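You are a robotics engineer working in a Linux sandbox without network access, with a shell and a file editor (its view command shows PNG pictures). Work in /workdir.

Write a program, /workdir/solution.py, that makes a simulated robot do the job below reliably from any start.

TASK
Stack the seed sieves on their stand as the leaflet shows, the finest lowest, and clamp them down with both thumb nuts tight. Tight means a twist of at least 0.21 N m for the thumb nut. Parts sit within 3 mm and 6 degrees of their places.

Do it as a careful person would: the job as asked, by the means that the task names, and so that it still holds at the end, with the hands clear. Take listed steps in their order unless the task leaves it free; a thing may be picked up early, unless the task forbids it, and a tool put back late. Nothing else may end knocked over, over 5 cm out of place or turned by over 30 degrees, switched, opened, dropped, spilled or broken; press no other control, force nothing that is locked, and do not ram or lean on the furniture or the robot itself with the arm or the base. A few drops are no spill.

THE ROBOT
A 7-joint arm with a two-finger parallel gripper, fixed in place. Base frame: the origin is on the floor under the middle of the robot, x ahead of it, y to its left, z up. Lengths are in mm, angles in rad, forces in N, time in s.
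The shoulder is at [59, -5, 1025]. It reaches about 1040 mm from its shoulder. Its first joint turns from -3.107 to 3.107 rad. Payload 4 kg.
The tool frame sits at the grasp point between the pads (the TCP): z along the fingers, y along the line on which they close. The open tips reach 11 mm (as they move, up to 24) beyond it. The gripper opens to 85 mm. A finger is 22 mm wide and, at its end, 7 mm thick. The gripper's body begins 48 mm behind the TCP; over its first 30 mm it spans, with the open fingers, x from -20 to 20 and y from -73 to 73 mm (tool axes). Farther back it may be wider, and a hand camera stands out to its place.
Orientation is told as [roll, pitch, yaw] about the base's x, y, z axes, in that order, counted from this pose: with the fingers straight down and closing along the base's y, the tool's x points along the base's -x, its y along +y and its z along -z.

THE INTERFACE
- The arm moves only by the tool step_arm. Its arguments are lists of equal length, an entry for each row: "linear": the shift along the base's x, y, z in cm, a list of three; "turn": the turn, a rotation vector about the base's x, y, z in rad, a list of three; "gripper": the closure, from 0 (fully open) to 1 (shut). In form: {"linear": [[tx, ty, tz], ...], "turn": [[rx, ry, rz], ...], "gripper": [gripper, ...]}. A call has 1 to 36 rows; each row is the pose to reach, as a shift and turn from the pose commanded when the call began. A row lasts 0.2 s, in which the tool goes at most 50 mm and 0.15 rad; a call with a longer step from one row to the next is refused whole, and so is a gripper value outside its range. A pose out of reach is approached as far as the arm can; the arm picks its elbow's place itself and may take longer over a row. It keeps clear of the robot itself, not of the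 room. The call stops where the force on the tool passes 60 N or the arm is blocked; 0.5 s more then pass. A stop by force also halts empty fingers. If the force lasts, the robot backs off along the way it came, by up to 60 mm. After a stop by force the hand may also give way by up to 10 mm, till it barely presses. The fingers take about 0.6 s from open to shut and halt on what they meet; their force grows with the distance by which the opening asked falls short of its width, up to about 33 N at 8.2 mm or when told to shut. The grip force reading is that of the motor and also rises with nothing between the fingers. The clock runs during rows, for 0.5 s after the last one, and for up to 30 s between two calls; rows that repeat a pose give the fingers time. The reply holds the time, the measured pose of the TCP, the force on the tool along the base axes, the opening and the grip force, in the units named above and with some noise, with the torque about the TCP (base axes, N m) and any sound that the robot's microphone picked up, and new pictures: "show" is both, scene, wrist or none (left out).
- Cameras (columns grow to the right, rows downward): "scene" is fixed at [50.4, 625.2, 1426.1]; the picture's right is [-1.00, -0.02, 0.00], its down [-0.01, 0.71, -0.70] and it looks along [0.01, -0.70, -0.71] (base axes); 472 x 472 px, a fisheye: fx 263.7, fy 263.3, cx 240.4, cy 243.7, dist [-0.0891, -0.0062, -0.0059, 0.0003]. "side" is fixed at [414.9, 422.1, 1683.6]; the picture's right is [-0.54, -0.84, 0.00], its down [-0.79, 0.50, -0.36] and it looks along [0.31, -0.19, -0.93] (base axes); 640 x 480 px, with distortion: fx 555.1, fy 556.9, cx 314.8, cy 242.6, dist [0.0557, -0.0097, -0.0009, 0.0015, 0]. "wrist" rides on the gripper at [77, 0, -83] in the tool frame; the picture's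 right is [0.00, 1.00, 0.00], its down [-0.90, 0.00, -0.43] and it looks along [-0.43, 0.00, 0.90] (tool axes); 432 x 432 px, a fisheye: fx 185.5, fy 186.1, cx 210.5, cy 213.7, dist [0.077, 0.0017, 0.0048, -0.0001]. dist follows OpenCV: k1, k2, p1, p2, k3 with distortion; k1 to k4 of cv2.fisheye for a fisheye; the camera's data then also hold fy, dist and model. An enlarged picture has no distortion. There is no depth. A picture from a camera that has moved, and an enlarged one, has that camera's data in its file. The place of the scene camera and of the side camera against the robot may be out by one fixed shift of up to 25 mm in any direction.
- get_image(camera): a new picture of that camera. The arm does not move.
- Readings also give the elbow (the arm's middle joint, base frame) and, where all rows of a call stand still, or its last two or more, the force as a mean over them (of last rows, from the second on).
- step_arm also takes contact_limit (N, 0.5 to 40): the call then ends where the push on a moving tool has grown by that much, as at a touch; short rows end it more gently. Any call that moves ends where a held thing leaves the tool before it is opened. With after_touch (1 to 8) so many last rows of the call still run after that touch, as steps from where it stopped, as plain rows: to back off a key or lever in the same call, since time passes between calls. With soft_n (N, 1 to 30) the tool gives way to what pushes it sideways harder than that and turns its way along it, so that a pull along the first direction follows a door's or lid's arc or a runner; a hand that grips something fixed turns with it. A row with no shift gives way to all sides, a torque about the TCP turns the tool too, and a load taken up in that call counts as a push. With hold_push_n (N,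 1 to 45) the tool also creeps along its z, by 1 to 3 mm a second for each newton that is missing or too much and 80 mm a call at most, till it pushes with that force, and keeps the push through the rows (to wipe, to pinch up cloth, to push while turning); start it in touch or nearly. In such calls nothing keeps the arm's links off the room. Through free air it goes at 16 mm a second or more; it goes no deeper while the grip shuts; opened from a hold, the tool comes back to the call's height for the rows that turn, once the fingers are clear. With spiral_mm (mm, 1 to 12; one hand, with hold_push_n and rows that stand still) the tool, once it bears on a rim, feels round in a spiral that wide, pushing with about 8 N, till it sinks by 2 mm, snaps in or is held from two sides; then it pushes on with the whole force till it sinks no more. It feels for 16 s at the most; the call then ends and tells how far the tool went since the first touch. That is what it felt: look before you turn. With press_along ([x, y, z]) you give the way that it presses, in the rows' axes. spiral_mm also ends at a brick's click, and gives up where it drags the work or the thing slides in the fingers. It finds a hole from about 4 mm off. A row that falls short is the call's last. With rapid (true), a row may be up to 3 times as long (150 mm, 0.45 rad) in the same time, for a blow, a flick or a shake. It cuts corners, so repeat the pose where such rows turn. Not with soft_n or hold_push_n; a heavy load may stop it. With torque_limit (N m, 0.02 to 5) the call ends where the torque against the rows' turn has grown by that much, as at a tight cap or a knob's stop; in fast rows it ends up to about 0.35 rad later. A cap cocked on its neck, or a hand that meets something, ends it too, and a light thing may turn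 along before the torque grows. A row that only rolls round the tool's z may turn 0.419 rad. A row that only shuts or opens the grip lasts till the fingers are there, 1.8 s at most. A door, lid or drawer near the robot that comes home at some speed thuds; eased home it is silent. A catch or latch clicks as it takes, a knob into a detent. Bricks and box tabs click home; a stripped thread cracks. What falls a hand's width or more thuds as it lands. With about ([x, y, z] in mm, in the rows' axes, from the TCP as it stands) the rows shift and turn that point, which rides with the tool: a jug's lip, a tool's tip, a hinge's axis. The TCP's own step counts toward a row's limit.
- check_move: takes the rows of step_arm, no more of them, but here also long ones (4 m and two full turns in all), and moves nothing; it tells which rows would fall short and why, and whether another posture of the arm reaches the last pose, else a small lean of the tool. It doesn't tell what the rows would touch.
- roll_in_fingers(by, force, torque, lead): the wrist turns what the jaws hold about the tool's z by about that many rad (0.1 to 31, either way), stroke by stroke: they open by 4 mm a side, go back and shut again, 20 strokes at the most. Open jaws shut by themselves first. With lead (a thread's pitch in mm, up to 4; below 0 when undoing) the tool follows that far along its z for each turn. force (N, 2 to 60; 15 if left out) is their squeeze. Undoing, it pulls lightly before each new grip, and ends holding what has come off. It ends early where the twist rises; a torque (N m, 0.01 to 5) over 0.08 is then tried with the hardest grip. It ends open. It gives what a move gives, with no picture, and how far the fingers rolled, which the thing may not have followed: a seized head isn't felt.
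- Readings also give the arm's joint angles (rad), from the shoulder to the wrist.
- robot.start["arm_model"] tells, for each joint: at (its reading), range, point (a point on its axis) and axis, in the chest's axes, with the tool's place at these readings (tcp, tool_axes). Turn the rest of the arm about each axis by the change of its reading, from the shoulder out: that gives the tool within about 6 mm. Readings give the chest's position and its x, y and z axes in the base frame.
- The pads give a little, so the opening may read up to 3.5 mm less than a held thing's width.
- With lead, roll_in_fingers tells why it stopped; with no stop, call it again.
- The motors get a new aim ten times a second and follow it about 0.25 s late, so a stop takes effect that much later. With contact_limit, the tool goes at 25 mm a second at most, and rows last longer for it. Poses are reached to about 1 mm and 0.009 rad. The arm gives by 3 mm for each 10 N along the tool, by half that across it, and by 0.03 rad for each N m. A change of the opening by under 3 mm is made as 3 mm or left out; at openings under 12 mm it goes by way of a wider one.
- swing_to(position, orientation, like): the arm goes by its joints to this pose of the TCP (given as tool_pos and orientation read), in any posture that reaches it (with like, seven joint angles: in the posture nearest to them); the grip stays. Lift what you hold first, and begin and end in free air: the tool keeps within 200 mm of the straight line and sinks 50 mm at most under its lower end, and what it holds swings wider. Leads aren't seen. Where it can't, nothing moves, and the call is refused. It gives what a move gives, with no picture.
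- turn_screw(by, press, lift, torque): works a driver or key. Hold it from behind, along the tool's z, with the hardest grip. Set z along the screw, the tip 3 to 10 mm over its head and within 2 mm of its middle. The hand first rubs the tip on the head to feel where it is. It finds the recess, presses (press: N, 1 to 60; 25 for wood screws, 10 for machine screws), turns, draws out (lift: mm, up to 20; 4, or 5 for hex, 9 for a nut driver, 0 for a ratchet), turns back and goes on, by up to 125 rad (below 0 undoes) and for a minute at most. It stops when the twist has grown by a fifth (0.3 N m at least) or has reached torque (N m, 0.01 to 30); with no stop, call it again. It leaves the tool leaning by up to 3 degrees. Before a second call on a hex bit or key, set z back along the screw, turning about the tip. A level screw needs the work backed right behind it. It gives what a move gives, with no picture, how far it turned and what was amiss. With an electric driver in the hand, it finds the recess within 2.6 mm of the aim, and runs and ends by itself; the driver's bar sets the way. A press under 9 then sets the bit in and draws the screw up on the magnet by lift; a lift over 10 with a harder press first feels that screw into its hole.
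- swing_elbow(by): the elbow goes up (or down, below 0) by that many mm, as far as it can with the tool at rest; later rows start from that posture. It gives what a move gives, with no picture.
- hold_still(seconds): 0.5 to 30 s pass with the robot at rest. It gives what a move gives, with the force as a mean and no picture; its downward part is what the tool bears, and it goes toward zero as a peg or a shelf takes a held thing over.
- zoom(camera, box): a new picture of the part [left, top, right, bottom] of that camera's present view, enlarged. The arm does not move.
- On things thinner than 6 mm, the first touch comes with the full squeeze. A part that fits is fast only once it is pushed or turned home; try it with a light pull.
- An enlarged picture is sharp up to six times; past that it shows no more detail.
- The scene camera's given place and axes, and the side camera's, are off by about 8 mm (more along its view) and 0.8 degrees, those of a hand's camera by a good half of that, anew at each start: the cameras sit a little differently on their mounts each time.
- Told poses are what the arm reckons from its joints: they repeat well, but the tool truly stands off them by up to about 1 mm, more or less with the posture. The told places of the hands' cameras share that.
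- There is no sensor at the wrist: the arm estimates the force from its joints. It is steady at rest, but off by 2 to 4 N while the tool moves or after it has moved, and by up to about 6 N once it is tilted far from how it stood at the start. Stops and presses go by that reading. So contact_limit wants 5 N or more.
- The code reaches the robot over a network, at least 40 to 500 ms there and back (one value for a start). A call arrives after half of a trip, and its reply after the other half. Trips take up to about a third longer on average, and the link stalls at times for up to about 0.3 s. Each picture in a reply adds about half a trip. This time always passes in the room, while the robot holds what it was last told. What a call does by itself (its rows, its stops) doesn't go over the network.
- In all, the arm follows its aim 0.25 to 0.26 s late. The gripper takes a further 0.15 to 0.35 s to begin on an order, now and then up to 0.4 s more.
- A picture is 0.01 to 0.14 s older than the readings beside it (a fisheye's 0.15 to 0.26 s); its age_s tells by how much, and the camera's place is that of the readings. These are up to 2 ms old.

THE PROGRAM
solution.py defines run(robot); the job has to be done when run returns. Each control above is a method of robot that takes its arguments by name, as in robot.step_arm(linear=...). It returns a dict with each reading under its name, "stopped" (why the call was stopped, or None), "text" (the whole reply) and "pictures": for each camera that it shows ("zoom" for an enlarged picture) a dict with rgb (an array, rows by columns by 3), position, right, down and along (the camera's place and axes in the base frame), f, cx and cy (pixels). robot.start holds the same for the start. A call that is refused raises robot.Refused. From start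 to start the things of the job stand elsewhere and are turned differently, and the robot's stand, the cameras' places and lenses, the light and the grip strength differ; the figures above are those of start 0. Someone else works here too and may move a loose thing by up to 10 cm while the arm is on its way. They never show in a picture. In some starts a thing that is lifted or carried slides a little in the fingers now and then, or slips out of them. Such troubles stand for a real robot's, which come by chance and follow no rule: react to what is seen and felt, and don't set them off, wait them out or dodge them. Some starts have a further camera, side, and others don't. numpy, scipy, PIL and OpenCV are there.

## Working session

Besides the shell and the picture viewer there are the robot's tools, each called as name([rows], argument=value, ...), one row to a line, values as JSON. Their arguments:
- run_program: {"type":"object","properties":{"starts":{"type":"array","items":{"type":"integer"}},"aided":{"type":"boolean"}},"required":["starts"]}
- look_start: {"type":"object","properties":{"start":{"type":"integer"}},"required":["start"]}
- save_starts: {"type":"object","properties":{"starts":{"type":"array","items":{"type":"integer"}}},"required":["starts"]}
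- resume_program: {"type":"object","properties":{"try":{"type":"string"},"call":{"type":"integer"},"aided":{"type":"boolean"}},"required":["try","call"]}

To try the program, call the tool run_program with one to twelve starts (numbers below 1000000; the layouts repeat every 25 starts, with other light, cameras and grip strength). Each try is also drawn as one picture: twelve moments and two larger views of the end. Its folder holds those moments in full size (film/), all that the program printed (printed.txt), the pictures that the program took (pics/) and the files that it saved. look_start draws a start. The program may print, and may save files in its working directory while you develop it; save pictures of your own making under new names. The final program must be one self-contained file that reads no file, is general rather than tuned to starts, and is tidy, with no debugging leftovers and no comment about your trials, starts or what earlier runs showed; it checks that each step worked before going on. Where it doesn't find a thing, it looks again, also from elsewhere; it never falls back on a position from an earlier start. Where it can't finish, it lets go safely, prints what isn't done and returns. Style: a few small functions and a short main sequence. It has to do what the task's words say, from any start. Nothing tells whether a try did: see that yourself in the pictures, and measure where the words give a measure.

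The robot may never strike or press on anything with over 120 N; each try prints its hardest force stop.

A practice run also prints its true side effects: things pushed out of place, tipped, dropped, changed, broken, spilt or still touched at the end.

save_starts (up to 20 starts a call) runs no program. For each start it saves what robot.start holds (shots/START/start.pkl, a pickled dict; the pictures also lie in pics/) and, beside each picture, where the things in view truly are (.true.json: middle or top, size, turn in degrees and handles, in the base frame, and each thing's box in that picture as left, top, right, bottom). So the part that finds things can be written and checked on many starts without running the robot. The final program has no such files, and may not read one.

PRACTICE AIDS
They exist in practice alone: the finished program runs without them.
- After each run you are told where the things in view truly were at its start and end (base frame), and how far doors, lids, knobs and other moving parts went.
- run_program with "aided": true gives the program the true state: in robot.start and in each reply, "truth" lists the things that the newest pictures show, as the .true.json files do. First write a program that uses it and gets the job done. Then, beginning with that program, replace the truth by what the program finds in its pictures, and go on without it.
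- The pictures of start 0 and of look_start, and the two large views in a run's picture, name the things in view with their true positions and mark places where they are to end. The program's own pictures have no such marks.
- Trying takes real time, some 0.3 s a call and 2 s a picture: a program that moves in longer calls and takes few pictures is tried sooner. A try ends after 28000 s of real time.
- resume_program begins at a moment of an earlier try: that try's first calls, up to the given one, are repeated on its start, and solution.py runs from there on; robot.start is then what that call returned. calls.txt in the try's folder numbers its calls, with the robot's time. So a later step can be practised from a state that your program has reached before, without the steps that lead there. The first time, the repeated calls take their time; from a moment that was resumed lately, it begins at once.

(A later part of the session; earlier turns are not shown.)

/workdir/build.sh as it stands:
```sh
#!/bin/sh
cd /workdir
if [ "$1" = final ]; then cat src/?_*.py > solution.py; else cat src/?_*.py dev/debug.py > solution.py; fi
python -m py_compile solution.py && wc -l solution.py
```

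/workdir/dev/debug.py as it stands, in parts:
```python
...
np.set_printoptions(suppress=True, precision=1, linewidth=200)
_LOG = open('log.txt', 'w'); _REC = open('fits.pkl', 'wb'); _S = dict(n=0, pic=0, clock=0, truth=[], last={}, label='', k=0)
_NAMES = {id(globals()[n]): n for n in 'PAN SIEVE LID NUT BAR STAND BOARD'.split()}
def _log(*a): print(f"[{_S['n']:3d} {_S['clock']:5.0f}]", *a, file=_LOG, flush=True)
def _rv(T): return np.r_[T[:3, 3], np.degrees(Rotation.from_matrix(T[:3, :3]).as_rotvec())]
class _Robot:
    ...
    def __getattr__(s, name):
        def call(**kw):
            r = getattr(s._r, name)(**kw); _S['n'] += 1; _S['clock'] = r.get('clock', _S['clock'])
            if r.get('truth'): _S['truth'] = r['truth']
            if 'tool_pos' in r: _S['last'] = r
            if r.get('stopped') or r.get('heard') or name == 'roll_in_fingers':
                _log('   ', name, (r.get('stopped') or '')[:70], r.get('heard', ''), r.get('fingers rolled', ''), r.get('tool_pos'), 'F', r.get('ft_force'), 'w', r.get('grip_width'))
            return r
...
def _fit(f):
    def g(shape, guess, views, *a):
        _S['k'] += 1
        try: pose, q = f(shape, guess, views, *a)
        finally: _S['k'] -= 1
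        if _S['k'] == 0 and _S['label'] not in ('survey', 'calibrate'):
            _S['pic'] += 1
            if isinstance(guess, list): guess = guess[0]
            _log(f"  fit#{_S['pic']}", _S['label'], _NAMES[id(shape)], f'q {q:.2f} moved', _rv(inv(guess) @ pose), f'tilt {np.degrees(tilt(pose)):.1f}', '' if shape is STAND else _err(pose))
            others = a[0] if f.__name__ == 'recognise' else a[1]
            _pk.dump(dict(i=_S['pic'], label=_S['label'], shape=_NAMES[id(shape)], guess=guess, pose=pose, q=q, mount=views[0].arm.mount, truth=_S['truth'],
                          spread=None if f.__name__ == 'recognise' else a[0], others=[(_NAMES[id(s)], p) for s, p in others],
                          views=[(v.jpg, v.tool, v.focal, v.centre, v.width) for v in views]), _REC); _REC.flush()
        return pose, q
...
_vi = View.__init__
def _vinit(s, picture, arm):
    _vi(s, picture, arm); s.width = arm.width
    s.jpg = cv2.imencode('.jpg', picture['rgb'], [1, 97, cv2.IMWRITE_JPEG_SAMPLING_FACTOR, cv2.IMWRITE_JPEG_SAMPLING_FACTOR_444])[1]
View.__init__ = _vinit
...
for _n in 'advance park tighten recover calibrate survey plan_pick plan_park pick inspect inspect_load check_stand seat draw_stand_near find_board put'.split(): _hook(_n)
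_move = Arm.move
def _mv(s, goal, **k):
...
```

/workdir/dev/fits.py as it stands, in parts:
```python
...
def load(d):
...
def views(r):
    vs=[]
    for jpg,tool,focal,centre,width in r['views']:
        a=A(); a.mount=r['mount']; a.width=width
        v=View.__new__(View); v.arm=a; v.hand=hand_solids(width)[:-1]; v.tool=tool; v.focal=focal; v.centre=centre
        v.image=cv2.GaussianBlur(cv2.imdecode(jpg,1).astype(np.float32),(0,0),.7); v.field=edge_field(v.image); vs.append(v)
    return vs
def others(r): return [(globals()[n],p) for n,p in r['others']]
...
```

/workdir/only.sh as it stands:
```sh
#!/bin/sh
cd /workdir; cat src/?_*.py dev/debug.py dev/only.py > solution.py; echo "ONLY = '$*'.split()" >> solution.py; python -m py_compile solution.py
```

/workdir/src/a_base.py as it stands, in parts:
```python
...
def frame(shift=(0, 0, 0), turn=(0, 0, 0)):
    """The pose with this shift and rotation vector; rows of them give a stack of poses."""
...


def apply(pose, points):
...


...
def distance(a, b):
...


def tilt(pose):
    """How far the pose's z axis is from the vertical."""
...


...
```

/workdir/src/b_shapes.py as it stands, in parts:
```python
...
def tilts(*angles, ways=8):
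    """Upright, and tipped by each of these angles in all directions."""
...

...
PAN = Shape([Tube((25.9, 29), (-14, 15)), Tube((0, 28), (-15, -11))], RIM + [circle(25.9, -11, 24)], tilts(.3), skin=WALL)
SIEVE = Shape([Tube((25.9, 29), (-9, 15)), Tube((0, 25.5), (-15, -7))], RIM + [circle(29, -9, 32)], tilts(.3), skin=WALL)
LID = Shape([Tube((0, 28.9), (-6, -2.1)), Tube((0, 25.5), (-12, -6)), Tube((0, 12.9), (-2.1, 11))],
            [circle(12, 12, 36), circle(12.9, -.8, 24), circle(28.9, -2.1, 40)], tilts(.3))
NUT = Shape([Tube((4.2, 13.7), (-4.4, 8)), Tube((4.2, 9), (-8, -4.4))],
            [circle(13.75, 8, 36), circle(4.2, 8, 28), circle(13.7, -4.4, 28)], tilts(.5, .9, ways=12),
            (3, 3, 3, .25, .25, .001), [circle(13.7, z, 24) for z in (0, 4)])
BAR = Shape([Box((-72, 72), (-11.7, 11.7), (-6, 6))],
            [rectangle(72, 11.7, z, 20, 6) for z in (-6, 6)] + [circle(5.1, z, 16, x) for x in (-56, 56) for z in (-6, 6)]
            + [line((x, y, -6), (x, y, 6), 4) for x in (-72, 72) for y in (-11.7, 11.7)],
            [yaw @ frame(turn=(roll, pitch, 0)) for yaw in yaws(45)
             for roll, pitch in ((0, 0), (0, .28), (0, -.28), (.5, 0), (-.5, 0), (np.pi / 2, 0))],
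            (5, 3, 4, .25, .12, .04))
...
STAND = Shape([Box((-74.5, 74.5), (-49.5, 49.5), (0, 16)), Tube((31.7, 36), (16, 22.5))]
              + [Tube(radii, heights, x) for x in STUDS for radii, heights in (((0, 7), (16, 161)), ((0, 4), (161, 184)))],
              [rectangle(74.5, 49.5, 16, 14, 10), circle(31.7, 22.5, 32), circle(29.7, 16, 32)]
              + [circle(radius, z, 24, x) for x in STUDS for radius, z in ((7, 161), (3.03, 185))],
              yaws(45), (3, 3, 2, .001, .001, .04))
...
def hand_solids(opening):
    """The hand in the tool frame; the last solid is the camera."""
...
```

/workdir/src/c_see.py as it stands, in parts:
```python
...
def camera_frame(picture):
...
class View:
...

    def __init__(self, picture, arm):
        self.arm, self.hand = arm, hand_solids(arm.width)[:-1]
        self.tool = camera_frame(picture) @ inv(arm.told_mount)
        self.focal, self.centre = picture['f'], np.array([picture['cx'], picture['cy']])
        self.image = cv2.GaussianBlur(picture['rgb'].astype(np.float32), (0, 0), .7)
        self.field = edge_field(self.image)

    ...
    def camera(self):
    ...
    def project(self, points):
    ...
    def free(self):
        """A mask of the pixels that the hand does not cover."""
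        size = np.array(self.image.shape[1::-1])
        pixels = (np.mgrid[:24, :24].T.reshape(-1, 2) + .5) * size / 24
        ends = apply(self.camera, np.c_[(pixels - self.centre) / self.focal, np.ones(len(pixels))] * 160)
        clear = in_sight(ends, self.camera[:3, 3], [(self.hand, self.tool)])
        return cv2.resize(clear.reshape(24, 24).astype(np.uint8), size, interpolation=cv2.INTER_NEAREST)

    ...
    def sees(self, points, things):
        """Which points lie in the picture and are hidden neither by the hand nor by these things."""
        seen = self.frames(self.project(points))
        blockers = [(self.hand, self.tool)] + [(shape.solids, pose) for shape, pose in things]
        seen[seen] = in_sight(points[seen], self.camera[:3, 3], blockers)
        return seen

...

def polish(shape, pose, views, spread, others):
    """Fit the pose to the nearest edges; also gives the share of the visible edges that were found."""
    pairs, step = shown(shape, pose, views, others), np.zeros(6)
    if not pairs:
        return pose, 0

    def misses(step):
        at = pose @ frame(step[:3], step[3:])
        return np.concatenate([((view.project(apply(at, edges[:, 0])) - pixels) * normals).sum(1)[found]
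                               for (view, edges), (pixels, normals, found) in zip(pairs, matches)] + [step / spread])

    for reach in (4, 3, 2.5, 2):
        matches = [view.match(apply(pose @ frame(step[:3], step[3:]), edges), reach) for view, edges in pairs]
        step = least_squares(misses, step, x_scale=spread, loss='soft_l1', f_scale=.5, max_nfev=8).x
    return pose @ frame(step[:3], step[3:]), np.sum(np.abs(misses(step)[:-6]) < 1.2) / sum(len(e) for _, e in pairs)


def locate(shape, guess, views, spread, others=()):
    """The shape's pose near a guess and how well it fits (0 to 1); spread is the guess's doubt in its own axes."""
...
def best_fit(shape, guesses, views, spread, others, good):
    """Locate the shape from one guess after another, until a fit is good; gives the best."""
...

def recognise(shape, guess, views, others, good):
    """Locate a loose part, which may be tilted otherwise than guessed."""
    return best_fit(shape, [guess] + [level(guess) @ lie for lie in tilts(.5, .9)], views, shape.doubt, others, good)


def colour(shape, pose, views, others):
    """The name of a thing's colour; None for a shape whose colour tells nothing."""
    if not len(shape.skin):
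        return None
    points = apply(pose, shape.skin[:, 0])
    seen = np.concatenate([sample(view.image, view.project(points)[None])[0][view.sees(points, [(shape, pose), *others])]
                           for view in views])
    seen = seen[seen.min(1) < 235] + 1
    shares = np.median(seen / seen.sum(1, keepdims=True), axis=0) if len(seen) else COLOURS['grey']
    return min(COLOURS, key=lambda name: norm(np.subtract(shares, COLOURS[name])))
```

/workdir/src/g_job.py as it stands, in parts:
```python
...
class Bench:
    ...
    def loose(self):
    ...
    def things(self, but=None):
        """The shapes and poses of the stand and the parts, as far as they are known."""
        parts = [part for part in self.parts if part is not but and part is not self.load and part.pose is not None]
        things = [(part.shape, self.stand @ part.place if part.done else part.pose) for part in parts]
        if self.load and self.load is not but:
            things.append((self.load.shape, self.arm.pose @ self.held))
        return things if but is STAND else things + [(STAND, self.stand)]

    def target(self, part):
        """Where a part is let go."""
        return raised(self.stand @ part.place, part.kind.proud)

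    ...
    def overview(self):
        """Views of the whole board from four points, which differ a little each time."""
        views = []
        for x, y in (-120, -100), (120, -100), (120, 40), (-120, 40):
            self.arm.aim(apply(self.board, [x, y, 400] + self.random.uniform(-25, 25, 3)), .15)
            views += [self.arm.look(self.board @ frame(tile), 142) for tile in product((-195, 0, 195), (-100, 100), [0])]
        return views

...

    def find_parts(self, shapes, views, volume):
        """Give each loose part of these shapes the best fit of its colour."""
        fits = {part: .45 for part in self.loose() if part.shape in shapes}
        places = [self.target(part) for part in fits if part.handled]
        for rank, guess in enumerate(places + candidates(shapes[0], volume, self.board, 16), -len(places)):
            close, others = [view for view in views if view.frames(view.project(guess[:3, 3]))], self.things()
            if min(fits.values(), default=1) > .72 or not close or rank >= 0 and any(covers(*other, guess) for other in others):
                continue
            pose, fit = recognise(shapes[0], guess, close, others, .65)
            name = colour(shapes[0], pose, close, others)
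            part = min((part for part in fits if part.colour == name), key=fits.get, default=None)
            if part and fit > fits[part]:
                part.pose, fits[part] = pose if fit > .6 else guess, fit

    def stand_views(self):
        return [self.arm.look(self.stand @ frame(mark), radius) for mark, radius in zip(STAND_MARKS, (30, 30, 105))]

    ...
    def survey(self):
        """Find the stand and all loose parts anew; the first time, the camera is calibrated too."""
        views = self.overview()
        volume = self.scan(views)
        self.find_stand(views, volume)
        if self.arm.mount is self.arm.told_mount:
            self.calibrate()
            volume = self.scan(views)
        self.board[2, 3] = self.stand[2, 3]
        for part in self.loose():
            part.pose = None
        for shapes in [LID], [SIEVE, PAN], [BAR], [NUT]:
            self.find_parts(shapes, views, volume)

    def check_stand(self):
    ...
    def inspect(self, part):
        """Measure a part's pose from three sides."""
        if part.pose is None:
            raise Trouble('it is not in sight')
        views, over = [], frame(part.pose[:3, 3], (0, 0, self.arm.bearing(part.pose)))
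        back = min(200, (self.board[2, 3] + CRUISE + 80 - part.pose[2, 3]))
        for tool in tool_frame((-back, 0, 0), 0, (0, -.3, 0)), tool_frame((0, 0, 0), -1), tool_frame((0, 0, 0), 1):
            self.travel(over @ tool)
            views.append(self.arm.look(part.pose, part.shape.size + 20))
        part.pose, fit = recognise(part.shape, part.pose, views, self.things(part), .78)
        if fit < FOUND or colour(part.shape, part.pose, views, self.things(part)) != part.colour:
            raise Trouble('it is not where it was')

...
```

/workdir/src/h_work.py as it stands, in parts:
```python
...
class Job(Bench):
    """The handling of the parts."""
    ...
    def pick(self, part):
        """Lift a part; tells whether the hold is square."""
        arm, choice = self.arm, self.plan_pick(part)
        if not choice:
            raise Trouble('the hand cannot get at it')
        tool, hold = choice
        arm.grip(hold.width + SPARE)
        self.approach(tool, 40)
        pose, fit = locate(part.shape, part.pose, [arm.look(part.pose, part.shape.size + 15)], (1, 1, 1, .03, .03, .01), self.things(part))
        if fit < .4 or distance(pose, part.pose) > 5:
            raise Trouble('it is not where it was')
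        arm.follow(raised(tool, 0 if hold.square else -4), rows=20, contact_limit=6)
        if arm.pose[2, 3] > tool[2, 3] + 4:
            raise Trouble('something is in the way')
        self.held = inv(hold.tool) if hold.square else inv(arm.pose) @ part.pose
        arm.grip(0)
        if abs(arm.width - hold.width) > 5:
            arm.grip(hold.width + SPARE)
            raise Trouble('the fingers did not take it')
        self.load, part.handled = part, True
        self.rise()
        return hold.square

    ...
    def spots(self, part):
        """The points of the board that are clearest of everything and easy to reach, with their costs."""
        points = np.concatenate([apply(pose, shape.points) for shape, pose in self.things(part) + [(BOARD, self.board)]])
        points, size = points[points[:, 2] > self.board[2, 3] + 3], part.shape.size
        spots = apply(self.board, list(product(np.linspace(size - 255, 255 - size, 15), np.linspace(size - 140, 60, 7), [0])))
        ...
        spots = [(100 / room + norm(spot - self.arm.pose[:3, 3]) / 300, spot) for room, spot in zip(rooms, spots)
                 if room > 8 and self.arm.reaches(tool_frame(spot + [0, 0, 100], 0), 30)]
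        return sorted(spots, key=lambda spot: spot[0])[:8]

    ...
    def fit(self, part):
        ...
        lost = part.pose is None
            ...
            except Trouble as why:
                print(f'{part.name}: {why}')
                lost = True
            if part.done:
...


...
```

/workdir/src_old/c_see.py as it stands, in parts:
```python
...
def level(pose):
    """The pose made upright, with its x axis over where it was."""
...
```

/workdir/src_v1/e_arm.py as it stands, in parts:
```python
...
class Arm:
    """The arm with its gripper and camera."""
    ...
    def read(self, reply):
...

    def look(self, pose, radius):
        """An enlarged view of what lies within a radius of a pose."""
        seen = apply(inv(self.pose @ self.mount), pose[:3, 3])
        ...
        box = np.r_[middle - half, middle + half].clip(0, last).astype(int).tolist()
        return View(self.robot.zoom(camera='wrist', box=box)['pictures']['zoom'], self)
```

View /workdir/pics/a.png

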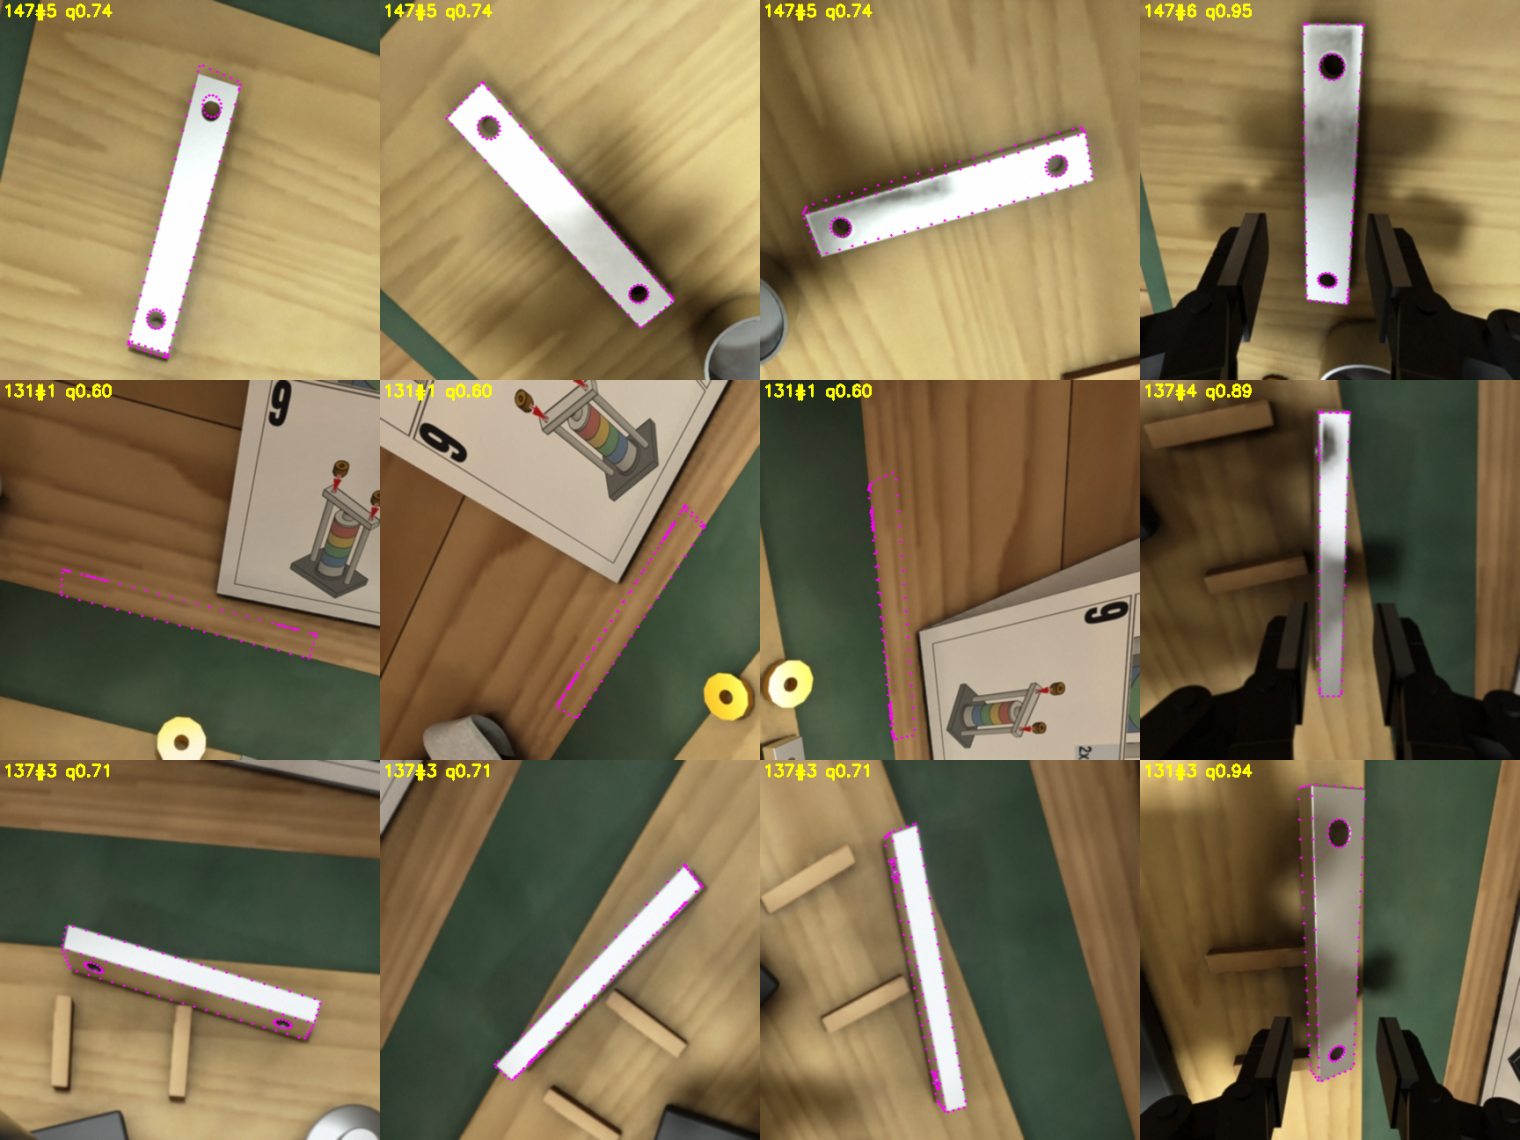

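```bash
cd /workdir && cat > dev/ed.py <<'E'
def sub(p,a,b):
    p='/workdir/'+(p if '/' in p else 'src/'+p); s=open(p).read(); assert s.count(a)>=1,(p,a); open(p,'w').write(s.replace(a,b))
def between(p,a,b,new):
    p='/workdir/'+(p if '/' in p else 'src/'+p); s=open(p).read(); i=s.index(a); j=s.index(b,i) if b else len(s); open(p,'w').write(s[:i]+new+s[j:])
E
cd dev && python - <<'E'
from ed import *
sub('c_see.py','''    def __init__(self, picture, arm):
        self.arm, self.hand = arm, hand_solids(arm.width)[:-1]
        self.tool = camera_frame(picture) @ inv(arm.told_mount)
''','''    def __init__(self, picture, arm, carried):
        self.arm, self.tool = arm, camera_frame(picture) @ inv(arm.told_mount)
        self.blockers = [(hand_solids(arm.width)[:-1], self.tool)] + [(shape.solids, self.tool @ held) for shape, held in carried]
''')
sub('c_see.py','np.ones(len(pixels))] * 160)','np.ones(len(pixels))] * 200)')
sub('c_see.py','self.camera[:3, 3], [(self.hand, self.tool)])','self.camera[:3, 3], self.blockers)')
sub('c_see.py','blockers = [(self.hand, self.tool)] + [','blockers = self.blockers + [')
sub('c_see.py','''    return pose @ frame(step[:3], step[3:]), np.sum(np.abs(misses(step)[:-6]) < 1.2) / sum(len(e) for _, e in pairs)
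''','''    hits = [normals[found & (np.abs(miss) < 1.2)] for (_, normals, found), miss in zip(matches, offsets(step))]
    return pose @ frame(step[:3], step[3:]), sum(map(extent, hits)) / (sum(extent(normals) for _, normals, _ in matches) + 1e-9)
''')
between('c_see.py','    def misses(step):','    for reach in','''    def offsets(step):
        at = pose @ frame(step[:3], step[3:])
        return [((view.project(apply(at, edges[:, 0])) - pixels) * normals).sum(1) * found
                for (view, edges), (pixels, normals, found) in zip(pairs, matches)]

    def misses(step):
        return np.concatenate(offsets(step) + [step / spread])

''')
sub('c_see.py','def polish(','''def extent(normals):
    """An amount of edge that counts only as far as it runs in more than one direction."""
    return np.sqrt(abs(np.linalg.det(normals.T @ normals)))


def polish(''')
sub('e_arm.py','''    def look(self, pose, radius):
        """An enlarged view of what lies within a radius of a pose."""''','''    def look(self, pose, radius, carried=()):
        """An enlarged view of what lies within a radius of a pose, past the (shape, pose in the tool) that it carries."""''')
sub('e_arm.py',"['zoom'], self)","['zoom'], self, carried)")
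sub('g_job.py','''        if self.load and self.load is not but:
            things.append((self.load.shape, self.arm.pose @ self.held))
        return things if but is STAND else things + [(STAND, self.stand)]
''','''        return things if but is STAND else things + [(STAND, self.stand)]

    def look(self, pose, radius):
        return self.arm.look(pose, radius, [(self.load.shape, self.held)] if self.load else [])
''')
sub('g_job.py','self.arm.look(self.board @','self.look(self.board @')
sub('g_job.py','self.arm.look(self.stand @','self.look(self.stand @')
sub('g_job.py','self.arm.look(part.pose','self.look(part.pose')
sub('h_work.py','[arm.look(part.pose','[self.look(part.pose')
sub('dev/debug.py','''def _vinit(s, picture, arm):
    _vi(s, picture, arm); s.width = arm.width
''','''def _vinit(s, picture, arm, carried):
    _vi(s, picture, arm, carried); s.width = arm.width; s.carried = [(_NAMES[id(a)], b) for a, b in carried]
    d = _rv(inv(arm.pose) @ s.tool)
    if norm(d[:3]) > .5 or norm(d[3:]) > .15: _log('  MOVING', d)
''')
sub('dev/debug.py','v.centre, v.width) for','v.centre, v.width, v.carried) for')
sub('dev/debug.py',"            if r.get('truth')","            print(_S['n'], _S['clock'], _S['label'], name, len(kw.get('linear', [])), np.multiply(kw['linear'][-1], 10) if 'linear' in kw else '', *[r.get(k) for k in ('tool_pos', 'orientation', 'ft_force', 'torque', 'grip_width', 'joint angles', 'stopped')], file=_ALL, flush=True)\n            if r.get('truth')")
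sub('dev/debug.py',"_LOG = open(","_ALL = open('all.txt', 'w'); _LOG = open(")
sub('dev/debug.py',"_move = Arm.move","""_ov = Job.overview
def _overview(s):
    views = _ov(s); _S['pic'] += 1; _log(f"  overview#{_S['pic']}")
    _pk.dump(dict(i=_S['pic'], label='overview', board=s.board, stand=s.stand, load=s.load and s.load.name, held=s.held, mount=s.arm.mount, truth=_S['truth'],
                  parts=[(p.pose, p.handled, p.done) for p in s.parts], views=[(v.jpg, v.tool, v.focal, v.centre, v.width, v.carried) for v in views]), _REC); _REC.flush()
    return views
Job.overview = _overview
_sc = Job.scan
def _scan(s, views):
    r = _sc(s, views); _pk.dump(dict(i=-_S['pic'], label='scan', board=s.board, stand=s.stand, mount=s.arm.mount), _REC); return r
Job.scan = _scan
_move = Arm.move""")
sub('dev/fits.py',"for jpg,tool,focal,centre,width in r['views']:","for jpg,tool,focal,centre,width,*carried in r['views']:")
sub('dev/fits.py',"v.hand=hand_solids(width)[:-1];","v.blockers=[(hand_solids(width)[:-1],tool)]+[(globals()[n].solids,tool@h) for n,h in (carried or [[]])[0]];")
E
cat > refit.py <<'E'
from fits import *
from multiprocessing import Pool
def one(a):
    d,i=a; r=RS[d][i]; vs=views(r); sh=globals()[r['shape']]; t=time.time()
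    pose,q=polish(sh,r['pose'],vs,sh.doubt if r['spread'] is None else np.array(r['spread'],float),others(r))
    return d,r['i'],r['label'],r['shape'],r['q'],q
RS={d:[r for r in load(d) if 'shape' in r] for d in sys.argv[1:]}
with Pool(2) as p: out=p.map(one,[(d,i) for d in RS for i in range(len(RS[d]))])
for lab in sorted({(o[2],o[3]) for o in out}):
    a=np.array([o[4:] for o in out if (o[2],o[3])==lab]); print(lab,len(a),'old',np.percentile(a[:,0],[0,10,50]).round(2),'new',np.percentile(a[:,1],[0,10,50]).round(2))
print([(o[0][-3:],o[1],round(o[4],2),round(o[5],2)) for o in out if o[5]<.55])
E
export OMP_NUM_THREADS=1 OPENBLAS_NUM_THREADS=1; time python refit.py 018_start131 018_start137 018_start147 017_start115 017_start102 017_start106 017_start112 017_start103
```

```text
('check_stand', 'STAND') 44 old [0.5  0.65 0.82] new [0.52 0.64 0.83]
('inspect', 'BAR') 37 old [0.6  0.67 0.83] new [0.05 0.47 0.73]
('inspect', 'LID') 11 old [0.65 0.78 0.87] new [0.66 0.76 0.88]
('inspect', 'NUT') 17 old [0.58 0.67 0.76] new [0.56 0.63 0.75]
('inspect', 'PAN') 13 old [0.65 0.67 0.91] new [0.62 0.63 0.9 ]
('inspect', 'SIEVE') 42 old [0.71 0.77 0.92] new [0.65 0.76 0.92]
('inspect_load', 'BAR') 12 old [0.82 0.84 0.93] new [0.73 0.82 0.9 ]
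('inspect_load', 'LID') 15 old [0.77 0.78 0.86] new [0.75 0.76 0.87]
('inspect_load', 'NUT') 16 old [0.55 0.62 0.75] new [0.63 0.65 0.75]
('inspect_load', 'PAN') 15 old [0.76 0.78 0.83] new [0.74 0.75 0.82]
('inspect_load', 'SIEVE') 60 old [0.67 0.85 0.89] new [0.61 0.84 0.9 ]
('pick', 'BAR') 16 old [0.7  0.85 0.93] new [0.61 0.85 0.93]
('pick', 'LID') 6 old [0.78 0.78 0.83] new [0.75 0.76 0.83]
('pick', 'NUT') 6 old [0.78 0.79 0.85] new [0.79 0.8  0.85]
('pick', 'PAN') 8 old [0.14 0.59 0.86] new [0.14 0.57 0.86]
('pick', 'SIEVE') 22 old [0.12 0.86 0.93] new [0.16 0.86 0.94]
[('131', 1, np.float64(0.6), np.float64(0.05)), ('102', 30, np.float64(0.12), np.float64(0.16)), ('102', 61, np.float64(0.55), np.float64(0.52)), ('106', 2, np.float64(0.14), np.float64(0.14)), ('112', 45, np.float64(0.71), np.float64(0.49)), ('112', 47, np.float64(0.67), np.float64(0.44)), ('112', 48, np.float64(0.61), np.float64(0.32)), ('112', 50, np.float64(0.67), np.float64(0.49)), ('112', 51, np.float64(0.7), np.float64(0.44)), ('103', 64, np.float64(0.5), np.float64(0.54))]
real	0m9.972s
user	0m18.698s
sys	0m0.464s
```

```bash
cd /workdir/dev && python - <<'E'
from ed import *
between('c_see.py','def recognise(','def colour(','''def recognise(shape, guess, views, others, good):
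    """Locate a loose part, which may be tilted otherwise than guessed; where it fits as well lying level, it is taken to."""
    pose, fit = best_fit(shape, [guess] + [level(guess) @ lie for lie in tilts(.5, .9)], views, shape.doubt, others, good)
    if tilt(pose) < .3:
        flat, flat_fit = locate(shape, level(pose), views, shape.doubt * [.5, .5, .5, .01, .01, .5], others)
        if flat_fit > fit - .05:
            return flat, flat_fit
    return pose, fit


''')
sub('g_job.py','''    def find_parts(self, shapes, views, volume):
        """Give each loose part of these shapes the best fit of its colour."""
        fits = {part: .45 for part in self.loose() if part.shape in shapes}
        places = [self.target(part) for part in fits if part.handled]
''','''    def find_parts(self, shapes, views, volume, last):
        """Give each loose part of these shapes the best fit of its colour, looking first where they were or belong."""
        fits = {part: .45 for part in self.loose() if part.shape in shapes}
        places = [last[part] for part in fits if last[part] is not None] + [self.target(part) for part in fits if part.handled]
''')
sub('g_job.py','''        for part in self.loose():
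            part.pose = None
        for shapes in [LID], [SIEVE, PAN], [BAR], [NUT]:
            self.find_parts(shapes, views, volume)
''','''        last = {part: part.pose for part in self.loose()}
        for part in last:
            part.pose = None
        for shapes in [LID], [SIEVE, PAN], [BAR], [NUT]:
            self.find_parts(shapes, views, volume, last)
        for part in last:
            part.pose = last[part] if part.pose is None else part.pose
''')
sub('h_work.py',"distance(pose, part.pose) > 5:","norm((pose - part.pose)[:2, 3]) > 4:")
sub('h_work.py',"if room > 8 and","if room > 4 and")
sub('h_work.py','''                print(f'{part.name}: {why}')
                lost = True''','''                print(f'{part.name}: {why}')
                lost = True''')
E
cat > rerec.py <<'E'
from fits import *
from multiprocessing import Pool
def err(r,pose):
    T=[t for t in r['truth'] if 'tilt' in t and t['name'] not in ('sieve stand','sieve board')]
    t=min(T,key=lambda t:norm(pose[:3,3]-t['centre'])); return pose[:3,3]-t['centre'],t['tilt']
def one(a):
    d,i=a; r=RS[d][i]; vs=views(r); sh=globals()[r['shape']]; t=time.time()
    pose,q=recognise(sh,r['guess'],vs,others(r),.75)
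    e0,tt=err(r,r['pose']); e1,_=err(r,pose)
    return f"{d[-3:]}#{r['i']} {r['shape']} true {tt}: q {r['q']:.2f} {e0.round(1)} {np.degrees(tilt(r['pose'])):.0f} -> {q:.2f} {e1.round(1)} {np.degrees(tilt(pose)):.0f}  {time.time()-t:.0f}s"
RS={d:[r for r in load(d) if r['label']=='inspect' and r['shape'] in sys.argv[1]] for d in sys.argv[2:]}
with Pool(2) as p: print('\n'.join(p.map(one,[(d,i) for d in RS for i in range(len(RS[d]))],1)))
E
export OMP_NUM_THREADS=1 OPENBLAS_NUM_THREADS=1; time python rerec.py BAR 018_start137 018_start147 018_start142 017_start117 017_start122 017_start102 2>&1 | head -40
```

```text
137#1 BAR true 39: q 0.91 [ 1.1  0.1 -0.5] 40 -> 0.88 [ 1.1  0.1 -0.5] 40  0s
137#3 BAR true 90: q 0.71 [1.  1.  1.3] 88 -> 0.60 [1.  1.1 1.3] 88  6s
137#5 BAR true 90: q 0.77 [ 1.5  0.8 -0.2] 88 -> 0.71 [ 1.5  0.8 -0.2] 88  6s
147#1 BAR true 0: q 0.81 [-0.8 -0.1  0.2] 1 -> 0.79 [-0.7 -0.1  0.2] 1  2s
147#2 BAR true 0: q 0.85 [-0.8  0.8  0.9] 2 -> 0.80 [-0.8  0.7  0.9] 1  2s
147#3 BAR true 0: q 0.81 [-0.6  0.7  0.7] 2 -> 0.75 [-0.7  0.7  0.7] 1  2s
147#5 BAR true 0: q 0.74 [-1.1  0.8  1.3] 8 -> 0.69 [-1.1  1.   1.4] 10  6s
147#7 BAR true 0: q 0.81 [-0.5  0.   0.5] 3 -> 0.82 [-0.5 -0.3  0.9] 1  1s
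147#13 BAR true 0: q 0.89 [-0.3  0.3  1.2] 0 -> 0.81 [-0.4  0.3  1.2] 0  1s
142#1 BAR true 180: q 0.84 [ 0.7  0.2 -0.1] 2 -> 0.78 [ 0.7  0.2 -0.2] 2  1s
117#43 BAR true 180: q 0.96 [0.7 0.1 1. ] 8 -> 0.90 [0.7 0.2 0.9] 8  0s
117#45 BAR true 180: q 0.82 [ 0.8 -0.3  1.8] 12 -> 0.76 [ 1.7 -0.9 -1.6] 14  3s
117#47 BAR true 180: q 0.80 [ 1.2 -0.2  1.3] 13 -> 0.76 [-0.1 -0.2  1.4] 1  1s
117#48 BAR true 180: q 0.92 [ 1.1 -0.9  0.3] 13 -> 0.77 [-0.2 -0.9  0.6] 1  0s
117#49 BAR true 180: q 0.93 [ 1.4 -0.9  0.6] 13 -> 0.82 [ 0.1 -0.9  0.9] 1  0s
117#50 BAR true 180: q 0.86 [-0.1 -0.3  2. ] 0 -> 0.71 [ 2.2 -1.  -2.9] 13  4s
117#51 BAR true 180: q 0.78 [ 0.2 -0.4  1.2] 0 -> 0.74 [ 0.3 -0.4  1.2] 0  4s
117#52 BAR true 180: q 0.80 [ 1.4 -0.3  1. ] 13 -> 0.83 [ 0.1 -0.4  1.2] 0  1s
122#51 BAR true 0: q 0.65 [2.7 0.8 1.4] 13 -> 0.60 [ 4.4 -0.1 -5.9] 15  4s
122#52 BAR true 0: q 0.89 [0.9 0.4 1.9] 2 -> 0.74 [0.8 0.5 2. ] 1  1s
122#55 BAR true 0: q 0.77 [1.4 0.  2.5] 1 -> 0.68 [ 1.5 -0.1  2.4] 1  4s
122#57 BAR true 0: q 0.69 [0.5 0.8 2.6] 1 -> 0.65 [0.3 0.7 2.7] 2  4s
122#59 BAR true 0: q 0.86 [0.6 0.7 1.8] 2 -> 0.79 [0.8 0.6 1.7] 3  1s
122#60 BAR true 0: q 0.87 [0.7 1.1 1.9] 2 -> 0.79 [0.9 0.9 1.8] 3  1s
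102#47 BAR true 0: q 0.77 [ 2.4  1.2 -5.7] 15 -> 0.67 [1.1 0.1 0.1] 10  4s
102#49 BAR true 0: q 0.85 [-0.2  0.2 -1.3] 10 -> 0.86 [ 0.5 -0.8 -0.4] 1  0s
102#51 BAR true 0: q 0.84 [-0.1  0.3  0. ] 10 -> 0.80 [-0.1  0.3 -0. ] 11  0s
102#57 BAR true 0: q 0.81 [-0.  -1.1 -2.1] 3 -> 0.83 [ 0.6 -1.  -1.1] 0  0s
real	0m33.982s
user	1m3.106s
sys	0m0.830s
```

```bash
cd /workdir/dev && python - <<'E'
from ed import *
between('c_see.py','def recognise(','def colour(','''def recognise(shape, guess, views, others, good):
    """Locate a loose part, which may be tilted otherwise than guessed."""
    pose, fit = best_fit(shape, [guess] + [level(guess) @ lie for lie in tilts(.5, .9)], views, shape.doubt, others, good)
    if shape is BAR and abs(pose[2, 1]) < .3:  # so small a roll is hard to see, and the bar cannot rest in it
        return locate(shape, level(pose), views, (2, 2, 4, .002, .06, .02), others)
    return pose, fit


''')
E
export OMP_NUM_THREADS=1 OPENBLAS_NUM_THREADS=1; time python rerec.py BAR 018_start137 018_start147 018_start142 017_start117 017_start122 017_start102 2>&1 | cut -d: -f1,2 | sed 's/: q.*->/ ->/' | head -40
```

```text
137#1 BAR true 39 -> 0.88 [ 1.1  0.1 -0.5] 40  0s
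137#3 BAR true 90 -> 0.60 [1.  1.1 1.3] 88  6s
137#5 BAR true 90 -> 0.71 [ 1.5  0.8 -0.2] 88  6s
147#1 BAR true 0 -> 0.82 [-0.8 -0.1  0.2] 1  2s
147#2 BAR true 0 -> 0.81 [-0.8  0.8  0.9] 1  2s
147#3 BAR true 0 -> 0.76 [-0.7  0.8  0.8] 1  2s
147#5 BAR true 0 -> 0.63 [-0.9 -0.1  1.7] 1  6s
147#7 BAR true 0 -> 0.82 [-0.4 -0.3  1.3] 1  1s
147#13 BAR true 0 -> 0.81 [-0.3  0.3  1.2] 0  1s
142#1 BAR true 180 -> 0.69 [ 1.2  0.3 -0.7] 4  1s
117#43 BAR true 180 -> 0.88 [0.7 0.1 0.9] 7  0s
117#45 BAR true 180 -> 0.66 [-0.4 -0.1  1.9] 1  3s
117#47 BAR true 180 -> 0.67 [-0.2 -0.1  1.4] 1  1s
117#48 BAR true 180 -> 0.77 [-0.2 -0.9  0.5] 0  0s
117#49 BAR true 180 -> 0.80 [ 0.1 -0.9  0.9] 1  0s
117#50 BAR true 180 -> 0.68 [-0.2 -0.5  2. ] 0  4s
117#51 BAR true 180 -> 0.66 [ 0.1 -0.4  1.3] 0  4s
117#52 BAR true 180 -> 0.76 [ 0.2 -0.4  1.2] 1  1s
122#51 BAR true 0 -> 0.52 [1.  0.3 0.9] 1  4s
122#52 BAR true 0 -> 0.73 [0.8 0.6 1.9] 0  1s
122#55 BAR true 0 -> 0.62 [ 1.3 -0.1  2.5] 1  4s
122#57 BAR true 0 -> 0.63 [0.4 0.8 2.6] 1  4s
122#59 BAR true 0 -> 0.69 [0.6 0.8 1.7] 1  1s
122#60 BAR true 0 -> 0.74 [0.7 1.1 1.8] 1  1s
102#47 BAR true 0 -> 0.68 [ 1.   0.2 -0. ] 8  4s
102#49 BAR true 0 -> 0.87 [ 0.5 -0.8 -0.4] 0  0s
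102#51 BAR true 0 -> 0.74 [ 0.7 -0.8  0.8] 1  0s
102#57 BAR true 0 -> 0.84 [ 0.5 -1.  -1.1] 0  0s
real	0m33.247s
user	1m2.020s
sys	0m1.005s
```

```bash
cd /workdir/dev && sed -i 's/(2, 2, 4, .002, .06, .02)/(2, 2, 4, 1e-4, .06, .02)/' ../src/c_see.py && export OMP_NUM_THREADS=1 OPENBLAS_NUM_THREADS=1; python rerec.py BAR 018_start142 017_start117 017_start102 2>&1 | cut -d: -f1,2 | sed 's/: q.*->/ ->/' | grep -E "142|#43|#47"; cd .. && ./build.sh
```

```text
142#1 BAR true 180 -> 0.70 [ 0.5  0.2 -0.1] 1  1s
117#43 BAR true 180 -> 0.73 [-0.2  0.1  0.9] 0  0s
117#47 BAR true 180 -> 0.69 [-0.2 -0.2  1.5] 1  1s
102#47 BAR true 0 -> 0.65 [ 0.1 -0.2  0. ] 0  4s
1176 solution.py
```

run_program(starts=[156,162,167,172,165,174], aided=true)

```text
start 156: the program ran to its end; ended at 1245 s after 446 calls; force stops 0; side effects: none; picture: runs/019_start156/film.png
truly, at the start (base frame, mm): sieve stand middle [679.0, 40.0, 842.0], turned -90.0 degrees; catch pan middle [574.0, 136.0, 764.0], turned 121.0 degrees; blue sieve middle [681.0, -179.0, 764.0], turned 90.0 degrees; green sieve middle [707.0, 303.0, 764.0], turned 85.0 degrees; yellow sieve middle [581.0, -94.0, 764.0], turned 57.0 degrees; red sieve middle [687.0, 187.0, 764.0], turned -84.0 degrees; sieve lid middle [692.0, -101.0, 761.0], turned 85.0 degrees; clamp bar middle [825.0, 74.0, 761.0], turned -92.0 degrees; thumb nut middle [839.0, 180.0, 757.0], turned 115.0 degrees; thumb nut middle [575.0, -17.0, 757.0], turned -172.0 degrees; sieve board middle [689.0, 40.0, 750.0], turned -90.0 degrees
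truly, at the end (base frame, mm): sieve stand middle [679.0, 40.0, 842.0], turned -90.0 degrees; catch pan middle [680.0, 40.0, 780.0], turned 142.0 degrees; blue sieve middle [681.0, 40.0, 804.0], turned 156.0 degrees; green sieve middle [680.0, 40.0, 828.0], turned 111.0 degrees; yellow sieve middle [680.0, 41.0, 852.0], turned 119.0 degrees; red sieve middle [681.0, 40.0, 876.0], turned -70.0 degrees; sieve lid middle [680.0, 40.0, 897.0], turned 103.0 degrees; clamp bar middle [680.0, 40.0, 916.0], turned -90.0 degrees; thumb nut middle [679.0, 96.0, 930.0], turned 118.0 degrees; thumb nut middle [679.0, -16.0, 930.0], turned 102.0 degrees; sieve board middle [689.0, 40.0, 750.0], turned -90.0 degrees; sieve leaflet middle [1035.0, -25.0, 873.0], turned -87.0 degrees; clear tube middle [776.0, -375.0, 806.0], turned -90.0 degrees; clear tube middle [836.0, -375.0, 806.0], turned -90.0 degrees
The sieves are stacked and both thumb nuts are tight.

start 162: the program ran to its end; ended at 1316 s after 476 calls; force stops 0; side effects: none; picture: runs/019_start162/film.png
truly, at the start (base frame, mm): sieve stand middle [667.0, 112.0, 842.0], turned -162.0 degrees; catch pan middle [630.0, 293.0, 764.0], turned -68.0 degrees; blue sieve middle [706.0, -150.0, 764.0], turned -64.0 degrees; green sieve middle [519.0, 188.0, 761.0], turned -123.0 degrees; yellow sieve middle [606.0, -73.0, 764.0], turned -118.0 degrees; red sieve middle [771.0, 283.0, 764.0], turned 34.0 degrees; sieve lid middle [739.0, -52.0, 761.0], turned -86.0 degrees; clamp bar middle [821.0, 51.0, 762.0], turned 79.0 degrees; thumb nut middle [574.0, 367.0, 754.0], turned 57.0 degrees; thumb nut middle [607.0, -157.0, 757.0], turned -90.0 degrees; sieve board middle [689.0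, 90.0, 750.0], turned -90.0 degrees
truly, at the end (base frame, mm): sieve stand middle [667.0, 111.0, 842.0], turned -163.0 degrees; catch pan middle [667.0, 111.0, 780.0], turned -117.0 degrees; blue sieve middle [667.0, 111.0, 804.0], turned -79.0 degrees; green sieve middle [667.0, 111.0, 828.0], turned -149.0 degrees; yellow sieve middle [667.0, 111.0, 852.0], turned -101.0 degrees; red sieve middle [667.0, 111.0, 876.0], turned 26.0 degrees; sieve lid middle [667.0, 111.0, 897.0], turned -74.0 degrees; clamp bar middle [667.0, 112.0, 916.0], turned 17.0 degrees; thumb nut middle [721.0, 128.0, 930.0], turned -19.0 degrees; thumb nut middle [614.0, 95.0, 930.0], turned -74.0 degrees; sieve board middle [689.0, 90.0, 750.0], turned -90.0 degrees; sieve leaflet middle [1046.0, 41.0, 873.0], turned -96.0 degrees; fleece middle [880.0, 475.0, 757.0], its own corners [[928.0, 379.0, 741.0], [978.0, 483.0, 742.0], [809.0, 526.0, 741.0], [766.0, 415.0, 741.0]], 28% lying open
blue sieve: it is not where it was
The sieves are stacked and both thumb nuts are tight.

start 167: the program ran to its end; ended at 1346 s after 483 calls; force stops 0; side effects: none; picture: runs/019_start167/film.png
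truly, at the start (base frame, mm): sieve stand middle [634.0, 139.0, 842.0], turned -89.0 degrees; catch pan middle [591.0, 336.0, 764.0], turned -3.0 degrees; blue sieve middle [667.0, -76.0, 764.0], turned 12.0 degrees; green sieve middle [497.0, 94.0, 764.0], turned 43.0 degrees; yellow sieve middle [535.0, -17.0, 764.0], turned 56.0 degrees; red sieve middle [694.0, 332.0, 764.0], turned -180.0 degrees; sieve lid middle [691.0, 10.0, 761.0], turned -80.0 degrees; clamp bar middle [833.0, 93.0, 747.0], turned -89.0 degrees; thumb nut middle [768.0, 266.0, 757.0], turned -133.0 degrees; thumb nut middle [592.0, -103.0, 757.0], turned 11.0 degrees; clear tube middle [726.0, -275.0, 806.0], turned -90.0 degrees
truly, at the end (base frame, mm): sieve stand middle [634.0, 139.0, 842.0], turned -89.0 degrees; catch pan middle [634.0, 139.0, 780.0], turned 5.0 degrees; blue sieve middle [633.0, 140.0, 804.0], turned 61.0 degrees; green sieve middle [633.0, 140.0, 828.0], turned 77.0 degrees; yellow sieve middle [634.0, 140.0, 852.0], turned 109.0 degrees; red sieve middle [634.0, 140.0, 876.0], turned -166.0 degrees; sieve lid middle [633.0, 139.0, 897.0], turned -67.0 degrees; clamp bar middle [633.0, 140.0, 916.0], turned -89.0 degrees; thumb nut middle [633.0, 195.0, 930.0], turned -126.0 degrees; thumb nut middle [634.0, 83.0, 930.0], turned 19.0 degrees; sieve board middle [644.0, 139.0, 750.0], turned -89.0 degrees; sieve leaflet middle [991.0, 95.0, 873.0], turned -95.0 degrees; clear tube middle [726.0, -275.0, 806.0], turned -90.0 degrees; clear tube middle [786.0, -275.0, 806.0], turned -90.0 degrees
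clamp bar: the fingers did not take it
The sieves are stacked and both thumb nuts are tight.

start 172: the program ran to its end; ended at 1285 s after 485 calls; force stops 0; side effects: none; picture: runs/019_start172/film.png
truly, at the start (base frame, mm): sieve stand middle [729.0, -54.0, 842.0], turned 168.0 degrees; catch pan middle [600.0, 171.0, 764.0], turned -90.0 degrees; blue sieve middle [745.0, -189.0, 764.0], turned -90.0 degrees; green sieve middle [538.0, 315.0, 762.0], turned 106.0 degrees; yellow sieve middle [577.0, -108.0, 764.0], turned 159.0 degrees; red sieve middle [586.0, 9.0, 764.0], turned -149.0 degrees; sieve lid middle [655.0, -209.0, 761.0], turned 179.0 degrees; clamp bar middle [861.0, 131.0, 747.0], turned -83.0 degrees; thumb nut middle [549.0, 234.0, 757.0], turned -41.0 degrees; thumb nut middle [579.0, 89.0, 757.0], turned -137.0 degrees
truly, at the end (base frame, mm): sieve stand middle [691.0, -48.0, 842.0], turned 166.0 degrees; catch pan middle [691.0, -48.0, 780.0], turned -83.0 degrees; blue sieve middle [691.0, -48.0, 804.0], turned -40.0 degrees; green sieve middle [691.0, -48.0, 828.0], turned 48.0 degrees; yellow sieve middle [691.0, -49.0, 852.0], turned 164.0 degrees; red sieve middle [691.0, -48.0, 876.0], turned -164.0 degrees; sieve lid middle [691.0, -48.0, 897.0], turned -167.0 degrees; clamp bar middle [691.0, -48.0, 916.0], turned -14.0 degrees; thumb nut middle [636.0, -34.0, 930.0], turned -81.0 degrees; thumb nut middle [745.0, -62.0, 930.0], turned -152.0 degrees; sieve board middle [685.0, 36.0, 750.0], turned -90.0 degrees; sieve leaflet middle [1034.0, 73.0, 873.0], turned -85.0 degrees; clear tube middle [776.0, -375.0, 806.0], turned -90.0 degrees; clear tube middle [836.0, -375.0, 806.0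], turned -90.0 degrees; clear tube middle [896.0, -375.0, 806.0], turned -90.0 degrees; clear tube middle [956.0, -375.0, 806.0], turned -90.0 degrees
second thumb nut: it is not where it was
The sieves are stacked and both thumb nuts are tight.

start 165: the program ran to its end; ended at 1510 s after 782 calls; force stops 0; side effects: none; picture: runs/019_start165/film.png
truly, at the start (base frame, mm): sieve stand middle [226.0, -523.0, 842.0], turned -135.0 degrees; catch pan middle [218.0, -381.0, 764.0], turned -173.0 degrees; blue sieve middle [94.0, -588.0, 764.0], turned 42.0 degrees; green sieve middle [87.0, -462.0, 764.0], turned -38.0 degrees; yellow sieve middle [40.0, -686.0, 764.0], turned 112.0 degrees; red sieve middle [416.0, -418.0, 764.0], turned 22.0 degrees; sieve lid middle [151.0, -639.0, 761.0], turned -135.0 degrees; clamp bar middle [287.0, -665.0, 760.0], turned -146.0 degrees; thumb nut middle [453.0, -538.0, 755.0], turned -84.0 degrees; thumb nut middle [13.0, -597.0, 757.0], turned 131.0 degrees; sieve board middle [233.0, -530.0, 750.0], turned -135.0 degrees
truly, at the end (base frame, mm): sieve stand middle [256.0, -482.0, 842.0], turned -136.0 degrees; catch pan middle [257.0, -481.0, 780.0], turned -177.0 degrees; blue sieve middle [257.0, -481.0, 804.0], turned 31.0 degrees; green sieve middle [258.0, -481.0, 828.0], turned -48.0 degrees; yellow sieve middle [258.0, -480.0, 852.0], turned 118.0 degrees; red sieve middle [258.0, -480.0, 876.0], turned 38.0 degrees; sieve lid middle [258.0, -480.0, 897.0], turned -142.0 degrees; clamp bar middle [256.0, -482.0, 916.0], turned -136.0 degrees; thumb nut middle [452.0, -538.0, 754.0], turned -76.0 degrees; thumb nut middle [297.0, -443.0, 930.0], turned 153.0 degrees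; sieve board middle [233.0, -529.0, 750.0], turned -135.0 degrees; fleece middle [640.0, -392.0, 757.0], its own corners [[606.0, -494.0, 741.0], [715.0, -456.0, 742.0], [626.0, -306.0, 741.0], [517.0, -354.0, 741.0]], 28% lying open; sieve leaflet middle [422.0, -824.0, 873.0], turned -142.0 degrees
first thumb nut: it is not where it was
first thumb nut: it is not where it was
second thumb nut: stopped in row 2: the held thing left the tool; the commanded pose is now the measured one
second thumb nut: stopped in row 2: the held thing left the tool; the commanded pose is now the measured one
second thumb nut: stopped in row 2: the held thing left the tool; the commanded pose is now the measured one
second thumb nut: stopped in row 2: the held thing left the tool; the commanded pose is now the measured one
second thumb nut: stopped in row 2: the held thing left the tool; the commanded pose is now the measured one
second thumb nut: stopped in row 2: the held thing left the tool; the commanded pose is now the measured one
second thumb nut: stopped in row 2: the held thing left the tool; the commanded pose is now the measured one
second thumb nut: stopped in row 2: the held thing left the tool; the commanded pose is now the measured one
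Stopped: the second thumb nut did not get to its place. Not done: second thumb nut

start 174: the program ran to its end; ended at 1351 s after 642 calls; force stops 0; side effects: none; picture: runs/019_start174/film.png
truly, at the start (base frame, mm): sieve stand middle [616.0, 248.0, 842.0], turned 24.0 degrees; catch pan middle [526.0, 392.0, 764.0], turned 131.0 degrees; blue sieve middle [531.0, 9.0, 764.0], turned -104.0 degrees; green sieve middle [635.0, 489.0, 764.0], turned -38.0 degrees; yellow sieve middle [554.0, 105.0, 764.0], turned -90.0 degrees; red sieve middle [684.0, 385.0, 764.0], turned -90.0 degrees; sieve lid middle [659.0, 105.0, 761.0], turned -90.0 degrees; clamp bar middle [789.0, 248.0, 755.0], turned -98.0 degrees; thumb nut middle [475.0, 508.0, 755.0], turned -6.0 degrees; thumb nut middle [607.0, 27.0, 757.0], turned 146.0 degrees; sieve board middle [639.0, 240.0, 750.0], turned -90.0 degrees; clear tube middle [726.0, -175.0, 806.0], turned -90.0 degrees
truly, at the end (base frame, mm): sieve stand middle [615.0, 248.0, 842.0], turned 24.0 degrees; catch pan middle [615.0, 249.0, 780.0], turned 78.0 degrees; blue sieve middle [615.0, 248.0, 804.0], turned -35.0 degrees; green sieve middle [615.0, 248.0, 828.0], turned -14.0 degrees; yellow sieve middle [615.0, 247.0, 852.0], turned -76.0 degrees; red sieve middle [615.0, 248.0, 876.0], turned -96.0 degrees; sieve lid middle [614.0, 247.0, 897.0], turned -76.0 degrees; clamp bar middle [615.0, 248.0, 916.0], turned -156.0 degrees; thumb nut middle [667.0, 271.0, 930.0], turned -129.0 degrees; thumb nut middle [564.0, 225.0, 930.0], turned 148.0 degrees; sieve board middle [639.0, 240.0, 750.0], turned -90.0 degrees; sieve leaflet middle [972.0, 133.0, 873.0], turned -88.0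 degrees
second thumb nut: stopped in row 5: the held thing left the tool; the commanded pose is now the measured one
second thumb nut: stopped in row 2: the held thing left the tool; the commanded pose is now the measured one
second thumb nut: it sits badly in the fingers
second thumb nut: it is not where it was
second thumb nut: stopped in row 1: the held thing left the tool; the commanded pose is now the measured one
Stopped: the second thumb nut did not get to its place. Not done: second thumb nut
```

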